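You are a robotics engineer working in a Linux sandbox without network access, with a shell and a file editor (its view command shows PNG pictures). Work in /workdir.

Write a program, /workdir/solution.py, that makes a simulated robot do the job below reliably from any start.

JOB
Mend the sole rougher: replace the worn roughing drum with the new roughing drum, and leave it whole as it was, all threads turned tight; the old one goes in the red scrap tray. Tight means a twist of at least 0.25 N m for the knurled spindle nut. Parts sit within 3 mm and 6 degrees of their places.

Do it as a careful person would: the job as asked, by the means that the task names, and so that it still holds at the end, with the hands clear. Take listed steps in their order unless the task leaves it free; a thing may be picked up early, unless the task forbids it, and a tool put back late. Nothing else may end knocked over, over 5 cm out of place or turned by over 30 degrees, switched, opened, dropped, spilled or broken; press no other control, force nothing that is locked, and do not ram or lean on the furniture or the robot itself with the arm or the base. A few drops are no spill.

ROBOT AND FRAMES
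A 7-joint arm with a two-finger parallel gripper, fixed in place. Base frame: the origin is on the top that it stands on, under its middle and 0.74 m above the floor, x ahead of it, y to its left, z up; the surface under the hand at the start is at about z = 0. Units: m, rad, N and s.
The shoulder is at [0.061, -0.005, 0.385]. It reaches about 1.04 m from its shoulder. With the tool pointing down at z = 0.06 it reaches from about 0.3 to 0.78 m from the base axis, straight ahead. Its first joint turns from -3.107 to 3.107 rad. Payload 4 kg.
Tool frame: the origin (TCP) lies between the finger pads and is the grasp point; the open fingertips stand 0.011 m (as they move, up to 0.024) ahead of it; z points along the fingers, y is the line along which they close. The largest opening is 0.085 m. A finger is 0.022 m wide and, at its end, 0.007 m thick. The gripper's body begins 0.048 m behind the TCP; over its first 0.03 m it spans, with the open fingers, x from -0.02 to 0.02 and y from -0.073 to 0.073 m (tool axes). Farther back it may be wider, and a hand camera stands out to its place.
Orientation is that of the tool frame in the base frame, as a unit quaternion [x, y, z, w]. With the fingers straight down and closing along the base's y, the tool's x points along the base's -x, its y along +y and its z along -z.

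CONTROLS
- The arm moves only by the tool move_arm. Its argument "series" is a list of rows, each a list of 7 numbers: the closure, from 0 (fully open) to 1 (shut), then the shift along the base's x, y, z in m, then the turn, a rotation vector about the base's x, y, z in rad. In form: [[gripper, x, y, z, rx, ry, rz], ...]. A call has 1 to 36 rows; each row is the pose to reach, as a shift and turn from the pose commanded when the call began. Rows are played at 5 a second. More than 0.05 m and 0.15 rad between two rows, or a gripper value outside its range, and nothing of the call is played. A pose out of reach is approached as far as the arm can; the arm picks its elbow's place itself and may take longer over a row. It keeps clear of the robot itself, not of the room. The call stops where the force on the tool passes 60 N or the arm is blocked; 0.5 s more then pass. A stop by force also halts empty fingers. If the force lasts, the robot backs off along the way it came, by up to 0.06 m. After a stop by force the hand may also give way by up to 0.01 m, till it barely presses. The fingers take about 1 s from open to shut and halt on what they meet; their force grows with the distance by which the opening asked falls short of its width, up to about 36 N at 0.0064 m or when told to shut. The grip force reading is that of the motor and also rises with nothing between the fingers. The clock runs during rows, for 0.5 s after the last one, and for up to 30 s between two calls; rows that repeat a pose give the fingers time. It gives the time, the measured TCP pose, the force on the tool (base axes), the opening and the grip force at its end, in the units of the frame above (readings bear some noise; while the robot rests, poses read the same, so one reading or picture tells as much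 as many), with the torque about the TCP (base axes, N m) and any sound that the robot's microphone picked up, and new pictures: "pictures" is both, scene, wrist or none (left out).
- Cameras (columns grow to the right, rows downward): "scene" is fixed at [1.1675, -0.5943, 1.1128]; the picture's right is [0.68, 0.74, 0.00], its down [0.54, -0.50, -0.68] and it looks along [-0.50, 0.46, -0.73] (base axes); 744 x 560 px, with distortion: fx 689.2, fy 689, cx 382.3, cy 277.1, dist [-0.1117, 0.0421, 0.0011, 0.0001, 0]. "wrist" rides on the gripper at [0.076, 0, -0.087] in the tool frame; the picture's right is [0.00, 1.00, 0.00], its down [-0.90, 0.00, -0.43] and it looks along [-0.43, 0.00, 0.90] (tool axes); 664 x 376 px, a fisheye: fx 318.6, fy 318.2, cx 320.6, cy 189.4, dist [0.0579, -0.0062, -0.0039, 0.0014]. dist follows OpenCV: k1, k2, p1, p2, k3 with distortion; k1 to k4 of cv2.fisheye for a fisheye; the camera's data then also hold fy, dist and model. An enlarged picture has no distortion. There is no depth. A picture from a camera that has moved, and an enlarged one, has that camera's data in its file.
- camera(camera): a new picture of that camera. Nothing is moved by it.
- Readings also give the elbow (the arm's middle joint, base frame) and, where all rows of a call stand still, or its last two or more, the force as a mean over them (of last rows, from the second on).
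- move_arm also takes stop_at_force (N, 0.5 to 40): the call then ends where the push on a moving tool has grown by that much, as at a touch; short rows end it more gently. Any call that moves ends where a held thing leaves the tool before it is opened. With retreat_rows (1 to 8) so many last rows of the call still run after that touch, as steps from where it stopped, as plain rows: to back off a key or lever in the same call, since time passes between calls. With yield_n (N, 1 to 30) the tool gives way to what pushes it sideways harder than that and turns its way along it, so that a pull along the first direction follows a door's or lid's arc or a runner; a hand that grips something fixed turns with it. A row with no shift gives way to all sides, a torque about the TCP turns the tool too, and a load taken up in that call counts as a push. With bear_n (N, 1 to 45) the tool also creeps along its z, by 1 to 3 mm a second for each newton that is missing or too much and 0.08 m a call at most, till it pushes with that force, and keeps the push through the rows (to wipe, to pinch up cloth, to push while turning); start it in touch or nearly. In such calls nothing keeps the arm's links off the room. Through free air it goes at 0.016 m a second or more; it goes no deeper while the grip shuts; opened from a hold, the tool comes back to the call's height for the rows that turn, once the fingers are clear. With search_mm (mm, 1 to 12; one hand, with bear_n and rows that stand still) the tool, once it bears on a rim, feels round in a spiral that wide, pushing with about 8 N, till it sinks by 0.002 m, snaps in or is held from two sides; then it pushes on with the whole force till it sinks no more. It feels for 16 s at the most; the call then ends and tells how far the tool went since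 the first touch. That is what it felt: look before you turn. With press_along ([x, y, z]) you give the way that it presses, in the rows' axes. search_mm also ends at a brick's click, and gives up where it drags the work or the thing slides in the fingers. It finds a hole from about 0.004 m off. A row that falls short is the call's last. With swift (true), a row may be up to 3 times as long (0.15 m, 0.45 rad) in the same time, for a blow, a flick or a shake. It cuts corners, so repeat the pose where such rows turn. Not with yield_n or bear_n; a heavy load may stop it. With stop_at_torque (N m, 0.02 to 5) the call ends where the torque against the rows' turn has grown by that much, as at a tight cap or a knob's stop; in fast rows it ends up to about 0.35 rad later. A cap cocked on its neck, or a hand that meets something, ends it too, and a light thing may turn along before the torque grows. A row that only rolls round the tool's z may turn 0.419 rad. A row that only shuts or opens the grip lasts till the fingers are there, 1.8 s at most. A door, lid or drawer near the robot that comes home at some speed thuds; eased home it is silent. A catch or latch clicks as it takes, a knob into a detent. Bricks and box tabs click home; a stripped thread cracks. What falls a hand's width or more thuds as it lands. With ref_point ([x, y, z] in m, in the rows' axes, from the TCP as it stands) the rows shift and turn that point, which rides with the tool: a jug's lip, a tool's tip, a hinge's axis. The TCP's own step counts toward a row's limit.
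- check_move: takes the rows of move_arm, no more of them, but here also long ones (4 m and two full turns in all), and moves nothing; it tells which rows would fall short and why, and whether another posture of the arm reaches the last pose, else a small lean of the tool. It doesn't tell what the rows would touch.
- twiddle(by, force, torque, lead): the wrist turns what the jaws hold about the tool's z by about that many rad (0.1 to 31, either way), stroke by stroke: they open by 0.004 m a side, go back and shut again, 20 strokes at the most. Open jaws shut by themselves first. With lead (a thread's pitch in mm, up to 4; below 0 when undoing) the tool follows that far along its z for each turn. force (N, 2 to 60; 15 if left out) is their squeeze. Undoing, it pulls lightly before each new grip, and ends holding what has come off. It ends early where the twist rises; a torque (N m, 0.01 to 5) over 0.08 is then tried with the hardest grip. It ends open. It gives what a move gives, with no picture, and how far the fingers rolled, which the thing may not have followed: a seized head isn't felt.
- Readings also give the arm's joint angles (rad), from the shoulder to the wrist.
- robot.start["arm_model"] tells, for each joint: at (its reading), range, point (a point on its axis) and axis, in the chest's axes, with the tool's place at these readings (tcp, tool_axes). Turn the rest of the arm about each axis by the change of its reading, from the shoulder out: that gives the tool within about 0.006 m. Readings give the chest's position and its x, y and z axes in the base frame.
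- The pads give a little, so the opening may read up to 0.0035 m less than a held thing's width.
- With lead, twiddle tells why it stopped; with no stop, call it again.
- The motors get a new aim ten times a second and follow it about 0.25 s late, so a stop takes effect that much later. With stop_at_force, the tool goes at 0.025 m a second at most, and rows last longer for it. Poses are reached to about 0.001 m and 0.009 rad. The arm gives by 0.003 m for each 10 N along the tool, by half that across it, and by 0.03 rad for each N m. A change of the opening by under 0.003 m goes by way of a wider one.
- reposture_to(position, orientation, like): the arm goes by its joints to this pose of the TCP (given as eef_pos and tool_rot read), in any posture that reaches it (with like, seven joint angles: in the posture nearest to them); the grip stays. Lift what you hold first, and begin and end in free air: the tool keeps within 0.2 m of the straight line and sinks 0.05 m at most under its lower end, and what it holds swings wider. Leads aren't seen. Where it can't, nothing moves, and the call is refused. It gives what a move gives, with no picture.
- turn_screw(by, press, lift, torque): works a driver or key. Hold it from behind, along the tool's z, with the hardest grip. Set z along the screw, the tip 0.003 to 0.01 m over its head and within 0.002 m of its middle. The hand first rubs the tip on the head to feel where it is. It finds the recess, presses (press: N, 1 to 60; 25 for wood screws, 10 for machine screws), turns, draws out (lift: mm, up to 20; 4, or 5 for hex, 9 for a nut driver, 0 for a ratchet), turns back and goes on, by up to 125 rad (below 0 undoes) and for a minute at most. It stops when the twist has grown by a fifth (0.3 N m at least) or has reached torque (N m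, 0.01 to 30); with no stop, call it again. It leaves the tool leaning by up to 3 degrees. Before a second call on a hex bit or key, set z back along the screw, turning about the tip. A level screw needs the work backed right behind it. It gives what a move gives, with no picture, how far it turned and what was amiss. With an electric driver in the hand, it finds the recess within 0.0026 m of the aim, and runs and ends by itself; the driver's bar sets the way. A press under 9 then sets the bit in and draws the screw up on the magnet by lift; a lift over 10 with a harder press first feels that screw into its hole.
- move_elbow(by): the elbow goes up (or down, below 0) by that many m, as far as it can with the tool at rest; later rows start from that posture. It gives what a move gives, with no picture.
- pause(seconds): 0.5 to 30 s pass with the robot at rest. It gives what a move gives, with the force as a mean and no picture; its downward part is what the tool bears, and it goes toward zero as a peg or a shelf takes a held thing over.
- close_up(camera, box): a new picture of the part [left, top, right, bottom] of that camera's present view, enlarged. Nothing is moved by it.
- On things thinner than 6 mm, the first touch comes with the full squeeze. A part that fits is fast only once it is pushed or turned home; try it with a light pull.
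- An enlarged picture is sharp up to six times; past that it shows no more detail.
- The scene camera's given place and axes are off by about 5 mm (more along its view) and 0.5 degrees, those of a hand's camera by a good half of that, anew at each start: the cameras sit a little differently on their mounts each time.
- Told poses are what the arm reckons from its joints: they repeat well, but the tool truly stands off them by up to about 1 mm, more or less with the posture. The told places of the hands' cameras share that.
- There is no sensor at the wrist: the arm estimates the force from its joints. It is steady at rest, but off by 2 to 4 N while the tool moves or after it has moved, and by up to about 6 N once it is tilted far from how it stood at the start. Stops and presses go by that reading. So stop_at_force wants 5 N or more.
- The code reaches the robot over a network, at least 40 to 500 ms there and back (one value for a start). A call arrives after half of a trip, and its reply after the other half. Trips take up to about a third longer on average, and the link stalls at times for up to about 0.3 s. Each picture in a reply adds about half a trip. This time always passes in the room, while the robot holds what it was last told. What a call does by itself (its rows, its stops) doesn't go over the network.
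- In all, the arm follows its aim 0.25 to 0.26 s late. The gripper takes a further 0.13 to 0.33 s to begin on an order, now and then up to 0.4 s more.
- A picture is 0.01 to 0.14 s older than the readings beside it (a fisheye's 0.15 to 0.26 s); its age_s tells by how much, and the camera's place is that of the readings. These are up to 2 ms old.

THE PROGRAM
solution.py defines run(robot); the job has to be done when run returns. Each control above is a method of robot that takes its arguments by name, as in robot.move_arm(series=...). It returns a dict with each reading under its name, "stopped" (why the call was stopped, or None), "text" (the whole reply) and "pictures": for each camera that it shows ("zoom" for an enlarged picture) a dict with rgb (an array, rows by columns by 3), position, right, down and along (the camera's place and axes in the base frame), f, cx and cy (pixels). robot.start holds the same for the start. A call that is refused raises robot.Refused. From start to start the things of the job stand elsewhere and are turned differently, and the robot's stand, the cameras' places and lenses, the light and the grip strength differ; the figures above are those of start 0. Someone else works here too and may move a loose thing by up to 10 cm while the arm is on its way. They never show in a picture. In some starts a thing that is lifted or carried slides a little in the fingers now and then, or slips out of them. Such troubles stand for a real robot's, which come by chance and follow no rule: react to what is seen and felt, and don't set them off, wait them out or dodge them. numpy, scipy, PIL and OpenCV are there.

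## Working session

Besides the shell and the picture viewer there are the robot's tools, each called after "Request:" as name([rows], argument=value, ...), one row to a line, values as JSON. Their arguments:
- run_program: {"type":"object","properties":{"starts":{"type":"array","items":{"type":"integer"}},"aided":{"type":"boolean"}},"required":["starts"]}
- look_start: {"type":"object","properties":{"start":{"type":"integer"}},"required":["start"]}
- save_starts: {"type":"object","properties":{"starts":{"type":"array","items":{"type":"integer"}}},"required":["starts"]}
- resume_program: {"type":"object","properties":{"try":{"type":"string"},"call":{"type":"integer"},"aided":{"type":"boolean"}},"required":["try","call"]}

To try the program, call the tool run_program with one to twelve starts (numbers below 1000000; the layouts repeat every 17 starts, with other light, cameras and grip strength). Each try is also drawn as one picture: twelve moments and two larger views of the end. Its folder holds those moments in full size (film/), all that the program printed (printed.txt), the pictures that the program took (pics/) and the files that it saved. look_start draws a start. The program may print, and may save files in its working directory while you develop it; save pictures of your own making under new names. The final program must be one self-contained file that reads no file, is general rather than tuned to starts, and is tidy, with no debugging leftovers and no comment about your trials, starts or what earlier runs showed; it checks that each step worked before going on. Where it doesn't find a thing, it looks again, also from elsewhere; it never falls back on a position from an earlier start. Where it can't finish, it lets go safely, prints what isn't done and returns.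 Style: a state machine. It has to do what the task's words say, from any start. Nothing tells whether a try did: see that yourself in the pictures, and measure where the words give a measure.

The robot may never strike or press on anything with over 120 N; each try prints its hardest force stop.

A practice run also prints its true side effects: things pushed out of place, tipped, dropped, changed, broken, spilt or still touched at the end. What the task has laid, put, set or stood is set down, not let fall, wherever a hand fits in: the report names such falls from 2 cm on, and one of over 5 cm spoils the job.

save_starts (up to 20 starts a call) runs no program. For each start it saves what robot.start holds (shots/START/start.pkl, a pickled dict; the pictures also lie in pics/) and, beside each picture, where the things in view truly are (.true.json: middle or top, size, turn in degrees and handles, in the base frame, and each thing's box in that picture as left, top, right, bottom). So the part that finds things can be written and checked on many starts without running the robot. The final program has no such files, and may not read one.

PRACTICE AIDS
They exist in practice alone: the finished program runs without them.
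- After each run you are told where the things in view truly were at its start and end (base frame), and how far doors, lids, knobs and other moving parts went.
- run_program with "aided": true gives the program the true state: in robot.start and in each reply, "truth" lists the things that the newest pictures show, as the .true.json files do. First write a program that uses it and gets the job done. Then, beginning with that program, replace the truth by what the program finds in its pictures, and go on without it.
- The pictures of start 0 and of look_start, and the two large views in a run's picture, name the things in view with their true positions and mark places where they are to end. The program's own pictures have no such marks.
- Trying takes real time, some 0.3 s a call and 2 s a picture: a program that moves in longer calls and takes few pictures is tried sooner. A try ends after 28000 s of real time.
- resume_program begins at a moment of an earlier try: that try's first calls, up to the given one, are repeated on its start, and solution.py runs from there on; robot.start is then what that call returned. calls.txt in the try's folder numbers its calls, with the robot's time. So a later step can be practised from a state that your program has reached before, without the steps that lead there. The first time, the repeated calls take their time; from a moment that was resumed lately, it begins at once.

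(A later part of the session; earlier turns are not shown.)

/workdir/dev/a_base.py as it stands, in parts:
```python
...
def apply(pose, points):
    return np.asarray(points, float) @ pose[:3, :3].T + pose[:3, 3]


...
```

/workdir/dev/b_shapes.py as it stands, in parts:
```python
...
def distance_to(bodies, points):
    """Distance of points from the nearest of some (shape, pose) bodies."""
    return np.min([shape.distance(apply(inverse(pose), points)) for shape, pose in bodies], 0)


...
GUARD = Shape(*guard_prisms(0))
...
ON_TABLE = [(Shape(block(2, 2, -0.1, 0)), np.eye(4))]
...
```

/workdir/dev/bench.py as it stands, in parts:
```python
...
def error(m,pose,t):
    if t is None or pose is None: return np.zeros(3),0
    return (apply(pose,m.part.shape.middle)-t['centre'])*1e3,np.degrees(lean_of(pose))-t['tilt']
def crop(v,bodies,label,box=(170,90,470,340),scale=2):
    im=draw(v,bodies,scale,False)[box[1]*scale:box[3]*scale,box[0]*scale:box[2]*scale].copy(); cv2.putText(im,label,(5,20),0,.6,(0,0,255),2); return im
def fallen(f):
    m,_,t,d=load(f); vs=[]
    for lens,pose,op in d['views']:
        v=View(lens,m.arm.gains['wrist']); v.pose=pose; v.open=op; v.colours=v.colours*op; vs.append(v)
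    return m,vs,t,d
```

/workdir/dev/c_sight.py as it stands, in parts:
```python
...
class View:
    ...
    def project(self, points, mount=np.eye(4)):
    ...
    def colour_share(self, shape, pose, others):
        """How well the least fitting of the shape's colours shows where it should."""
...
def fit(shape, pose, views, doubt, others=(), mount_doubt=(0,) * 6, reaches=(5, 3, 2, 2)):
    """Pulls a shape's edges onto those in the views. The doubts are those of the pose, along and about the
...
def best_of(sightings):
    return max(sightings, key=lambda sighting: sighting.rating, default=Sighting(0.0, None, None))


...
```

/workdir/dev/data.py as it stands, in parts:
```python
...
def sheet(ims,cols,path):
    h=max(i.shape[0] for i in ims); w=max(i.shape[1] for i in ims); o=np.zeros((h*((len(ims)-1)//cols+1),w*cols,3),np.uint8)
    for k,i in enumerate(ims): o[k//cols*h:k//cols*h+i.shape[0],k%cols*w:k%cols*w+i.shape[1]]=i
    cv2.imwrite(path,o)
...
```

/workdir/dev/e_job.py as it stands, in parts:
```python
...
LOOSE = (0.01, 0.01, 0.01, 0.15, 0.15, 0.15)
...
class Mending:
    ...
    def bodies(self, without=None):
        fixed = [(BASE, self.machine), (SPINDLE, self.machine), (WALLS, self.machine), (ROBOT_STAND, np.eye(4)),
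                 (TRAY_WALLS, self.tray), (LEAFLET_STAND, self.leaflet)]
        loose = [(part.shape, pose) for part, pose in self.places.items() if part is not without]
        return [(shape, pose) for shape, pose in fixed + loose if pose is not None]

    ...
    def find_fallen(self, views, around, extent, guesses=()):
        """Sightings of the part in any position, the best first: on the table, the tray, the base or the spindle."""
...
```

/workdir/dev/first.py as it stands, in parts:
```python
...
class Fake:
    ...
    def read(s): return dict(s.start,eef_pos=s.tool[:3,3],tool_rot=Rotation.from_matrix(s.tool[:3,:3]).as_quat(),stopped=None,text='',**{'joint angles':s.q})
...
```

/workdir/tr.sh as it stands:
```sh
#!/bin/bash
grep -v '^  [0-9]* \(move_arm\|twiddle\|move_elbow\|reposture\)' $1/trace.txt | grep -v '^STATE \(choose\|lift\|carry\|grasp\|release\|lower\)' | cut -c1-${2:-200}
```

View /workdir/runs/039_start437/film.png

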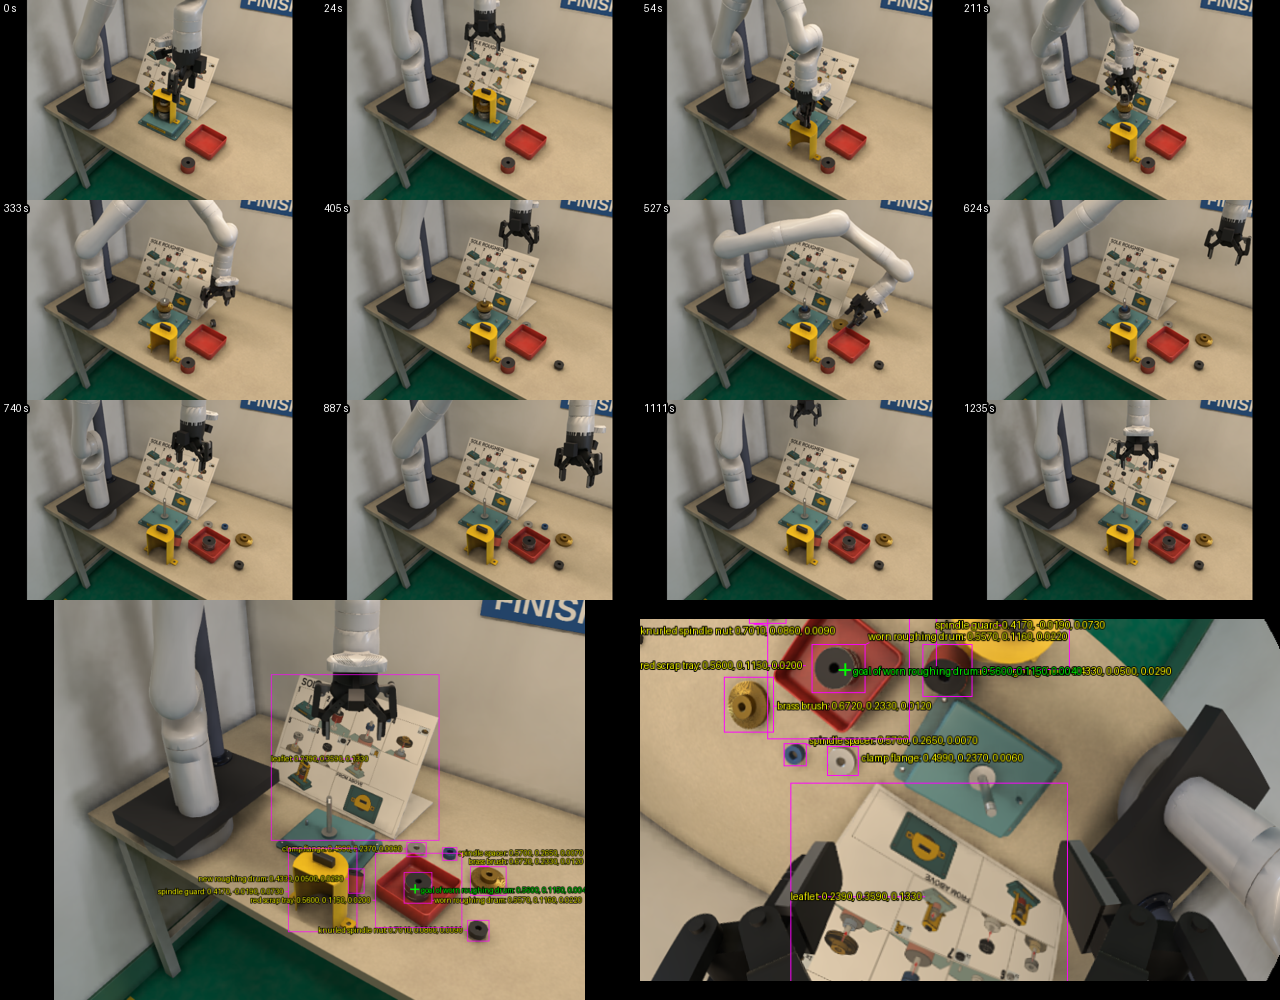

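```bash
cd /workdir; cat > /tmp/v2.py <<'E'
exec(open('/workdir/dev/bench.py').read())
import sys
ims=[]
for f in sys.argv[1:]:
    m,vs,t,d=fallen(f); p=m.part; s=best_of(m.find_fallen(vs,*d['args'])); raw=fit(p.shape,s.pose,vs,LOOSE,m.bodies(p))
    sup=ON_TABLE+m.bodies(p)
    print(f,'rated %.2f raw %.2f'%(s.rating,raw.rating),error(m,s.pose,t),'gap %.4f'%distance_to(sup,apply(s.pose,p.shape.points)).min(),[round(v.colour_share(p.shape,s.pose,m.bodies(p)),2) for v in vs])
    for v in vs:
        c=v.project(apply(s.pose,p.shape.middle)).astype(int); box=(max(c[0]-90,0),max(c[1]-75,0)); box=box+(box[0]+180,box[1]+150)
        ims.append(np.vstack([crop(v,[],f[-12:],box,3),crop(v,[(p.shape,s.pose)]+m.bodies(p)[:1]+[(GUARD,m.places[guard])],'%.2f'%s.rating,box,3)]))
sheet(ims,3,'/tmp/a.png')
E
awk '/^  [0-9]+ /{n=$1} /FALLEN/{print n,$0}' runs/039_start437/trace.txt | grep "/34" | grep "lean=34"; 
```

```text
360   FALLEN hunt new drum 0.37 err=[ 2.2  1.7 -2.2] lean=34.0/34
388   FALLEN hunt new drum 0.38 err=[ 2.2  1.6 -2. ] lean=34.3/34
```

```bash
cd /workdir; grep -h "leant\|hardest press" runs/03[359]*/trace.txt | grep -o "'the [a-z ]* leant[^']*'" | sort | uniq -c; grep -l "leant" runs/*/trace.txt; ./tr.sh runs/039_start434 | awk '/SETBACK State.CARRY/{f=1} f' | grep -v "grip cost" | head -90 | cut -c1-120
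```

```text
      1 'the forearm leant on something, up to 81 N'
runs/028_start218/trace.txt
runs/039_start432/trace.txt
SETBACK State.CARRY Dropped('let fall')
STATE hunt spindle nut laid aside
  FALLEN hunt spindle nut 0.62 err=[-499.8  291.    -0.8] lean=89.4/90 yaw=-13.0
  FALLEN hunt spindle nut 0.11 err=[-487.5  259.     4.8] lean=76.6/90 yaw=-14.3
  FALLEN hunt spindle nut 0.55 err=[-0.4  0.9 -0.8] lean=92.0/90 yaw=-9.1
  FALLEN hunt spindle nut 0.34 err=[-123.9   65.6   -0.7] lean=88.1/90 yaw=-1.4
  FALLEN hunt spindle nut 0.54 err=[-1.1  0.8 -0.7] lean=88.9/90 yaw=13.9
  FALLEN hunt spindle nut 0.40 err=[-211.2  -87.3    8.9] lean=115.6/90 yaw=10.9
  FALLEN hunt spindle nut 0.34 err=[-159.4  -88.5    7. ] lean=107.8/90 yaw=-13.5
  FALLEN hunt spindle nut 0.30 err=[-285.5  -54.     0.9] lean=105.6/90 yaw=0.9
  FALLEN hunt spindle nut 0.68 err=[-2.7  0.7  0. ] lean=93.7/90 yaw=-8.8
  FALLEN hunt spindle nut 0.24 err=[-280.4  -45.3   -3.6] lean=92.1/90 yaw=13.0
  FALLEN hunt spindle nut 0.42 err=[-279.6  -48.8   -0.3] lean=93.8/90 yaw=1.2
  FALLEN hunt spindle nut 0.46 err=[-181.1   69.6   13.1] lean=115.5/90 yaw=11.8
  FALLEN hunt spindle nut 0.31 err=[-179.3   66.4   -0.1] lean=88.5/90 yaw=7.9
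  FALLEN hunt spindle nut 0.27 err=[-202.2   65.1    2.5] lean=93.5/90 yaw=6.9
  FALLEN hunt spindle nut 0.23 err=[-238.6   64.    31.7] lean=87.9/90 yaw=16.1
  FALLEN hunt spindle nut 0.62 err=[-166.8   66.9    8.7] lean=115.1/90 yaw=-4.7
  FALLEN hunt spindle nut 0.33 err=[-172.    65.8   -0.8] lean=85.3/90 yaw=-9.2
  FALLEN hunt spindle nut 0.28 err=[-148.1   66.     4.5] lean=95.9/90 yaw=-6.9
  FALLEN hunt spindle nut 0.34 err=[-168.5   63.7   -0.9] lean=81.0/90 yaw=-1.5
  FALLEN hunt spindle nut 0.63 err=[-1.2  1.1 -1.2] lean=88.5/90 yaw=-6.7
  FALLEN hunt spindle nut 0.54 err=[-0.9  1.2 -1.7] lean=91.4/90 yaw=13.6
  FALLEN hunt spindle nut 0.66 err=[-3.3  0.5 -2.4] lean=86.7/90 yaw=-6.6
  FALLEN hunt spindle nut 0.44 err=[-205.4   21.1   27. ] lean=79.1/90 yaw=-7.3
STATE approach spindle nut laid aside
  SIGHT approach spindle nut 0.52 err=[ 1.7 -2.7 -3.3] lean=90.4/90 yaw=-5.9
  SIGHT approach spindle nut 0.48 err=[ 0.8 -1.5 -1.4] lean=90.1/90 yaw=16.0
  HELD carry spindle nut 0.64 shift=[-2.4  0.1  0.1] err=[ 1.2  1.2 -1.1] lean=4.1/3 yaw=-16.9
  SIGHT release spindle nut 0.83 err=[ 1.2  1.4 -1.9] lean=0.0/0 yaw=-17.8
STATE approach clamp flange laid aside
SETBACK State.LIFT Dropped('let fall')
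STATE hunt clamp flange laid aside
  FALLEN hunt clamp flange 0.81 err=[-2.3  0.5 -1.6] lean=4.2/0
  FALLEN hunt clamp flange 0.72 err=[-1.4  0.3 -0.5] lean=1.2/0
STATE approach clamp flange laid aside
  HELD carry clamp flange 0.70 shift=[ 1.2  0.5 -0.7] err=[-0.7 -0.1 -0.2] lean=0.7/0
  SIGHT release clamp flange 0.66 err=[-0.7  0.7 -0. ] lean=0.0/0
STATE approach brass brush laid aside
  HELD carry brass brush 0.64 shift=[-0.4  0.6  1.5] err=[-1.2  0.8 -1. ] lean=0.8/0
  SIGHT release brass brush 0.76 err=[-1.1  0.2 -1.1] lean=0.0/0
STATE approach spacer laid aside
SETBACK State.CARRY Dropped('let fall')
STATE hunt spacer laid aside
  FALLEN hunt spacer 0.72 err=[-1.5  0.9 -4.8] lean=114.1/58
  FALLEN hunt spacer 0.70 err=[-1.1  0.6 -0.2] lean=120.3/58
STATE approach spacer laid aside
  SIGHT approach spacer 0.70 err=[-1.8  1.5 -1. ] lean=58.0/58
  SIGHT approach spacer 0.82 err=[-1.5  1.8 -1.2] lean=57.7/58
  HELD carry spacer 0.89 shift=[-0.2  0.1  0.2] err=[-0.6  1.1 -0.5] lean=0.1/0
  SIGHT release spacer 0.86 err=[-1.5  1.2 -0.4] lean=0.0/0
STATE approach worn drum put in the scrap tray
SETBACK State.CARRY Dropped('let fall')
STATE hunt worn drum put in the scrap tray
  FALLEN hunt worn drum 0.56 err=[-363.1 -201.2   11.2] lean=55.2/90
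  FALLEN hunt worn drum 0.28 err=[-366.  -213.7    2. ] lean=86.2/90
  FALLEN hunt worn drum 0.25 err=[-373.4 -173.7    2.2] lean=91.9/90
  FALLEN hunt worn drum 0.18 err=[-350.1  -79.8    3. ] lean=85.6/90
  FALLEN hunt worn drum 0.57 err=[-1.7  0.4  3.9] lean=89.1/90
  FALLEN hunt worn drum 0.62 err=[-0.4  1.2  1.9] lean=90.3/90
STATE approach worn drum put in the scrap tray
  SIGHT approach worn drum 0.77 err=[-0.1  2.1  1. ] lean=90.0/90
  SIGHT approach worn drum 0.71 err=[0.2 2.1 0.9] lean=90.1/90
  SIGHT approach worn drum 0.82 err=[-0.3  2.1  1.2] lean=90.4/90
  SIGHT approach worn drum 0.80 err=[0.9 2.7 0.5] lean=90.3/90
  SIGHT approach worn drum 0.77 err=[-0.4 -0.1  0.7] lean=90.2/90
  SIGHT approach worn drum 0.79 err=[-0.1  2.   1. ] lean=90.3/90
SETBACK State.APPROACH Setback('it does not keep still')
STATE hunt worn drum put in the scrap tray
  FALLEN hunt worn drum 0.59 err=[-0.3  1.1  6.1] lean=90.0/90
  FALLEN hunt worn drum 0.62 err=[-0.4  1.1  1.6] lean=89.8/90
STATE approach worn drum put in the scrap tray
  SIGHT approach worn drum 0.78 err=[-0.2  1.9  1.2] lean=90.2/90
  SIGHT approach worn drum 0.82 err=[-0.5  2.3  0.9] lean=90.3/90
  SIGHT approach worn drum 0.82 err=[0.7 2.4 0.8] lean=90.5/90
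  SIGHT approach worn drum 0.77 err=[-0.6 -0.3  0.8] lean=90.4/90
  SIGHT approach worn drum 0.80 err=[-0.2  2.1  0.9] lean=89.9/90
  SIGHT approach worn drum 0.82 err=[0.1 2.1 1. ] lean=89.6/90
  HELD carry worn drum 0.89 shift=[-0.8  0.   1.6] err=[-0.1  0.5 -1.2] lean=0.4/0
  SIGHT release worn drum 0.67 err=[-0.   0.3 -1.8] lean=0.0/0
STATE approach worn drum put in the scrap tray
  SIGHT approach worn drum 0.74 err=[-0.4  1.9 -1.4] lean=0.0/0
  SIGHT approach worn drum 0.88 err=[-0.5  1.  -0.4] lean=0.0/0
SETBACK State.LIFT Dropped('it has left the fingers')
STATE hunt worn drum put in the scrap tray
  FALLEN hunt worn drum 0.78 err=[-2.9  0.9 -2.6] lean=5.8/0
  FALLEN hunt worn drum 0.66 err=[-0.5  1.1 -0.8] lean=0.5/0
STATE approach worn drum put in the scrap tray
  SIGHT approach worn drum 0.75 err=[-0.2  2.3 -1.2] lean=0.0/0
  SIGHT approach worn drum 0.87 err=[-0.2  1.7 -0.5] lean=0.0/0
```

```bash
cd /workdir && wc -l dev/*.py && cat dev/d_arm.py
```

```text
    88 dev/a_base.py
   210 dev/aided1.py
   168 dev/b_shapes.py
    21 dev/bench.py
   213 dev/c_sight.py
    20 dev/cam.py
   242 dev/d_arm.py
    84 dev/data.py
    24 dev/e1.py
    10 dev/e2.py
    35 dev/e3.py
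    58 dev/e4.py
   724 dev/e_job.py
    26 dev/first.py
    35 dev/hb.py
    16 dev/kin.py
    39 dev/lib0.py
    52 dev/lib1.py
    19 dev/mkres.py
    13 dev/o1.py
    22 dev/o2.py
    38 dev/plan.py
     7 dev/sb.py
  1426 dev/solution_034.py
    13 dev/z_cal.py
    29 dev/z_drop.py
    15 dev/z_elbow.py
     3 dev/z_guard.py
    30 dev/z_ins.py
     1 dev/z_lim.py
    59 dev/z_log.py
     8 dev/z_res.py
     1 dev/z_three.py
    10 dev/z_tq.py
  3759 total


# ---------------------------------------------------------------- the arm

SHOULDER = np.array([0.06, 0.0, 0.385])
UPPER_ARM, FOREARM, HAND = 0.4208, 0.3144, 0.3095
WIDEST = 0.085
HALF_TURN = frame(turn=(0, 0, np.pi))


class Setback(Exception):
    """A move or a look did not come out as planned."""


class Hindered(Setback):
    """The arm cannot get to a pose."""


class Dropped(Setback):
    """The held part has left the fingers."""


def azimuth(position):
    return np.arctan2(position[1] - SHOULDER[1], position[0] - SHOULDER[0])


def forearm_axes(joints):
    return frame(turn=(0, 0, joints[0])) @ frame(turn=(0, joints[1] + joints[3], 0))


def joints_for(tool):
    """The posture with the elbow straight above the line from shoulder to wrist."""
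    wrist = tool[:3, 3] - HAND * tool[:3, 2] - SHOULDER
    bend = np.arccos(np.clip((wrist @ wrist - UPPER_ARM ** 2 - FOREARM ** 2) / (2 * UPPER_ARM * FOREARM), -1, 1))
    pitch = (np.arctan2(np.hypot(*wrist[:2]), wrist[2])
             - np.arctan2(FOREARM * np.sin(bend), UPPER_ARM + FOREARM * np.cos(bend)))
    joints = np.array([np.arctan2(wrist[1], wrist[0]), pitch, 0, bend, 0, 0, 0])
    hand = (inverse(forearm_axes(joints)) @ tool @ HALF_TURN)[:3, :3]
    sign = 1 if hand[0, 2] >= 0 else -1
    joints[4:] = (-np.arctan2(sign * hand[1, 2], sign * hand[0, 2]), sign * np.arccos(np.clip(hand[2, 2], -1, 1)),
                  -np.arctan2(sign * hand[2, 1], -sign * hand[2, 0]))
    return joints


def tool_at(joints):
    elbow = frame(SHOULDER, (0, 0, joints[0])) @ frame(turn=(0, joints[1], 0)) @ frame(UPPER_ARM * UP)
    wrist = frame(elbow[:3, 3]) @ forearm_axes(joints) @ frame(FOREARM * UP, -joints[4] * UP)
    return wrist @ frame(turn=(0, joints[5], 0)) @ frame(HAND * UP, -joints[6] * UP) @ HALF_TURN


def slack(joints):
    """How far the posture keeps from the ends of the joints' travel."""
    return min(2.9 - abs(joints[0]), joints[3] - 0.2, 2.5 - joints[3], 1.98 - abs(joints[5]), 2.7 - abs(joints[6]))


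def strain(tool):
    """What a pose costs the arm: a rolled, straight or overbent wrist, and joints near their ends."""
    joints = joints_for(tool)
    if slack(joints) < 0:
        return np.inf
    straight = max(0.0, 0.3 - joints[5])
    return (0.15 + straight) * abs(joints[6]) + 2 * straight + 5 * max(0.0, 0.2 - slack(joints))


def hand_spheres(opening):
    """Spheres (x, y, z, radius) in the tool frame that cover fingers, palm, cameras and wrist."""
    tip, half = fingertip(opening), opening / 2
    side = [(x, half + 0.004, tip - back, 0.0045) for x in (-0.007, 0.007) for back in (0.004, 0.014, 0.024, 0.034)]
    side += [(0, half + 0.008, tip - 0.025, 0.009), (0, half + 0.013, tip - 0.045, 0.014),
             (0, half / 2 + 0.032, -0.045, 0.015), (0, 0.053, -0.068, 0.021), (0, 0.025, -0.068, 0.021),
             (0.055, 0.03, -0.155, 0.025), (-0.046, 0.008, -0.105, 0.018), (-0.046, 0.008, -0.125, 0.018)]
    wrist = [(0, 0, -back, 0.045) for back in np.arange(0.12, 0.33, 0.04)]
    return np.vstack([side, np.multiply(side, (1, -1, 1, 1)), (0, 0, -0.068, 0.02), (0.083, 0, -0.107, 0.025), wrist])


def backed(tool, by):
    return tool @ frame(-by * UP)


def gaps(tools, spheres, bodies):
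    """For each sphere, and three more along the forearm, the least gap to the bodies over all the tool poses."""
    def centres(tool):
        forearm = backed(tool, HAND)[:3, 3] - np.outer((0.07, 0.14, 0.21), forearm_axes(joints_for(tool))[:3, 2])
        return np.vstack([apply(tool, spheres[:, :3]), forearm])

    return (distance_to(bodies, np.array(list(map(centres, tools)))) - np.r_[spheres[:, 3], [0.05] * 3]).min(0)


def clearing_lift(tool, spheres, bodies):
    """By how much the hand has to be raised from a pose to keep well clear of the bodies, or at least clear."""
    for margin, lift in itertools.product((0.02, 0), np.arange(0, 0.35, 0.01)):
        if gaps([raised(tool, lift)], spheres, bodies).min() > margin:
            return lift
    raise Hindered("there is no clear way")


def strides(start, end, stride=0.04):
    return max(np.linalg.norm(end[:3, 3] - start[:3, 3]) / stride, np.linalg.norm(turn_between(start, end)) / 0.135)


def steps_between(start, end, stride=0.04):
    count = max(1, int(np.ceil(strides(start, end, stride))))
    return [blend(start, end, k / count) for k in range(1, count + 1)]


class Arm:
    """Moves the tool to absolute poses, and notices when it falls short or loses what it holds."""

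    def __init__(self, robot):
        self.robot, self.reading = robot, robot.start
        self.aim, self.width, self.mount = self.tool, WIDEST, np.eye(4)
        self.held_width, self.gains = None, {"wrist": np.ones(3), "scene": np.ones(3)}

    @property
    def tool(self):
        return frame(self.reading["eef_pos"], Rotation.from_quat(self.reading["tool_rot"]).as_rotvec())

    def view(self, camera="wrist"):
        hand = (self.tool, self.reading["opening"], self.mount) if camera == "wrist" else ()
        return View(self.reading["pictures"][camera], self.gains[camera], *hand)

    def order(self, control, **arguments):
        """Calls a control of the robot; gives why it stopped."""
        self.reading = getattr(self.robot, control)(**arguments)
        stopped = self.reading["stopped"] or ""
        if self.held_width and ("left the tool" in stopped or self.reading["opening"] < self.held_width - 0.004):
            self.aim, self.held_width = self.tool, None
            raise Dropped("it has left the fingers")
        return stopped

    def rows(self, poses):
        return np.array([[1 - self.width / WIDEST, *(pose - self.aim)[:3, 3], *turn_between(self.aim, pose)]
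                         for pose in poses]).tolist()

    def play(self, poses, **options):
        """Goes through the poses; tells whether a touch that was asked for ended the move."""
        while poses:
            batch, poses = poses[:20], poses[20:]
            stopped = self.order("move_arm", series=self.rows(batch), **options)
            if "as much as was asked" in stopped:
                way = (batch[-1] - self.aim)[:3, 3]
                self.aim = blend(self.aim, batch[-1], (self.tool - self.aim)[:3, 3] @ way / (way @ way))
                return True
            if "left the tool" in stopped:  # it was being let go, so the rest of the way still holds
                self.aim = self.tool
                poses = batch[np.argmin([strides(self.aim, pose) for pose in batch]):] + poses
            elif stopped or "out of reach" in self.reading["text"]:
                self.aim = self.tool
                raise Hindered(stopped or "a pose is out of reach")
            else:
                self.aim = blend(batch[-1], self.tool, 0 if "stop_at_force" in options else 0.3)
        return False

    def line(self, target, stride=0.03):
        self.play(steps_between(self.aim, target, stride))

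    def press_to(self, target, force):
        """Creeps towards the target till the tool stops twice at one place; tells whether it met anything."""
        last = None
        for _ in range(8):
            if not self.play(steps_between(self.aim, target, 0.005), stop_at_force=force):
                return False
            here = self.aim[:3, 3]
            if np.linalg.norm(target[:3, 3] - here) < 0.011 or last is not None and np.linalg.norm(here - last) < 0.001:
                break
            last = here
        return True

    def feel_down(self):
        """Bears on what stops the held part and feels round for the way on."""
        self.order("move_arm", series=self.rows([self.aim] * 3), bear_n=12, search_mm=5, press_along=[0, 0, -1])
        self.aim = self.tool

    def set_fingers(self, width):
        self.width, self.held_width = float(np.clip(width, 0, WIDEST)), None
        self.play([self.aim] * 3)

    def look(self, cameras="wrist"):
        self.play([self.aim] * 2, pictures=cameras)
        return self.view()

    def twiddle(self, **options):
        stopped = self.order("twiddle", **options)
        self.aim = self.tool
        return "" if "left the tool" in stopped else stopped

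    def rise(self, height):
        """Goes straight up to a height, or as far towards it as the arm can."""
        if self.aim[2, 3] < height:
            with contextlib.suppress(Hindered):
                self.line(raised(self.aim, height - self.aim[2, 3]), 0.02)

    def unwind(self, height, bodies):
        """Rises, draws away from the walls into free air and takes the plain posture there."""
        self.rise(height)
        places = np.column_stack([SHOULDER[:2] + circle(0.42, 50, -2.5, 2.5), np.full(50, height)])
        places = places[distance_to(bodies, places + 0.15 * UP) > 0.18]
        place = min(places, key=lambda place: np.linalg.norm(place - self.aim[:3, 3]), default=self.aim[:3, 3])
        with contextlib.suppress(Hindered):
            self.line(shifted(self.aim, place - self.aim[:3, 3]))
        home = hand_pose(place, azimuth(place))
        stopped = self.order("reposture_to", position=home[:3, 3].tolist(), like=joints_for(home).tolist(),
                             orientation=Rotation.from_matrix(home[:3, :3]).as_quat().tolist())
        self.aim = self.tool if stopped else home

    def route(self, target, spheres, bodies):
        """The way to the target by the joints, arched just so high that it keeps clear of the bodies."""
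        angles, start, end = self.reading["joint angles"], joints_for(self.aim), joints_for(target)
        start[6] += 2 * np.pi * round((angles[4] + angles[6] - start[4] - start[6]) / (2 * np.pi))
        knots = [tool_at(joints) for joints in np.linspace(start, end, 9)]
        count = int(sum(map(strides, knots, knots[1:])) / 0.85) + 2
        knots = [self.aim, *(tool_at(joints) for joints in np.linspace(start, end, count)[1:-1]), target]
        needs = np.array([clearing_lift(knot, spheres, bodies) for knot in knots])
        peak = max(knot[2, 3] + need for knot, need in zip(knots, needs))
        lifts = [min(needs[:k + 2].max(), needs[max(k - 1, 0):].max(), peak - knots[k][2, 3]) for k in range(count)]
        arch = list(map(raised, knots, lifts))
        if slack(end) < 0 or any(not 0.2 < joints_for(pose)[3] < 2.5 for pose, lift in zip(arch, lifts) if lift):
            raise Hindered("there is no way within reach")
        legs = [leg for leg in itertools.pairwise([self.aim, *arch, target]) if strides(*leg) > 0.001]
        return [pose for leg in legs for pose in steps_between(*leg, 0.018 if self.held_width else 0.04)]

    def follow(self, poses):
        """Goes along a way through free air. Rolling the hand swings the elbow out, so that is raised in between."""
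        for stretch in np.array_split(poses, len(poses) // 14 + 1):
            self.play(list(stretch))
            angles = self.reading["joint angles"]
            if abs(angles[2] * np.sin(angles[1])) > 0.45:
                self.order("move_elbow", by=0.3)

    def travel(self, target, bodies, load=np.zeros((0, 3))):
        """Takes the hand, with a load given as points in the tool frame, to a pose in free air."""
        spheres = np.vstack([hand_spheres(max(self.width, self.reading["opening"])),
                             np.column_stack([load, np.full(len(load), -0.006)])])
        height = 0.38 + load[:, 2].max(initial=0)
        angles = self.reading["joint angles"]
        if not self.held_width and (abs(angles[2]) > 1.2 or abs(angles[4]) > 1.9):
            self.unwind(height, bodies)
        try:
            self.follow(self.route(target, spheres, bodies))
        except Hindered:
            self.unwind(height, bodies)
            self.follow(self.route(target, spheres, bodies))
```

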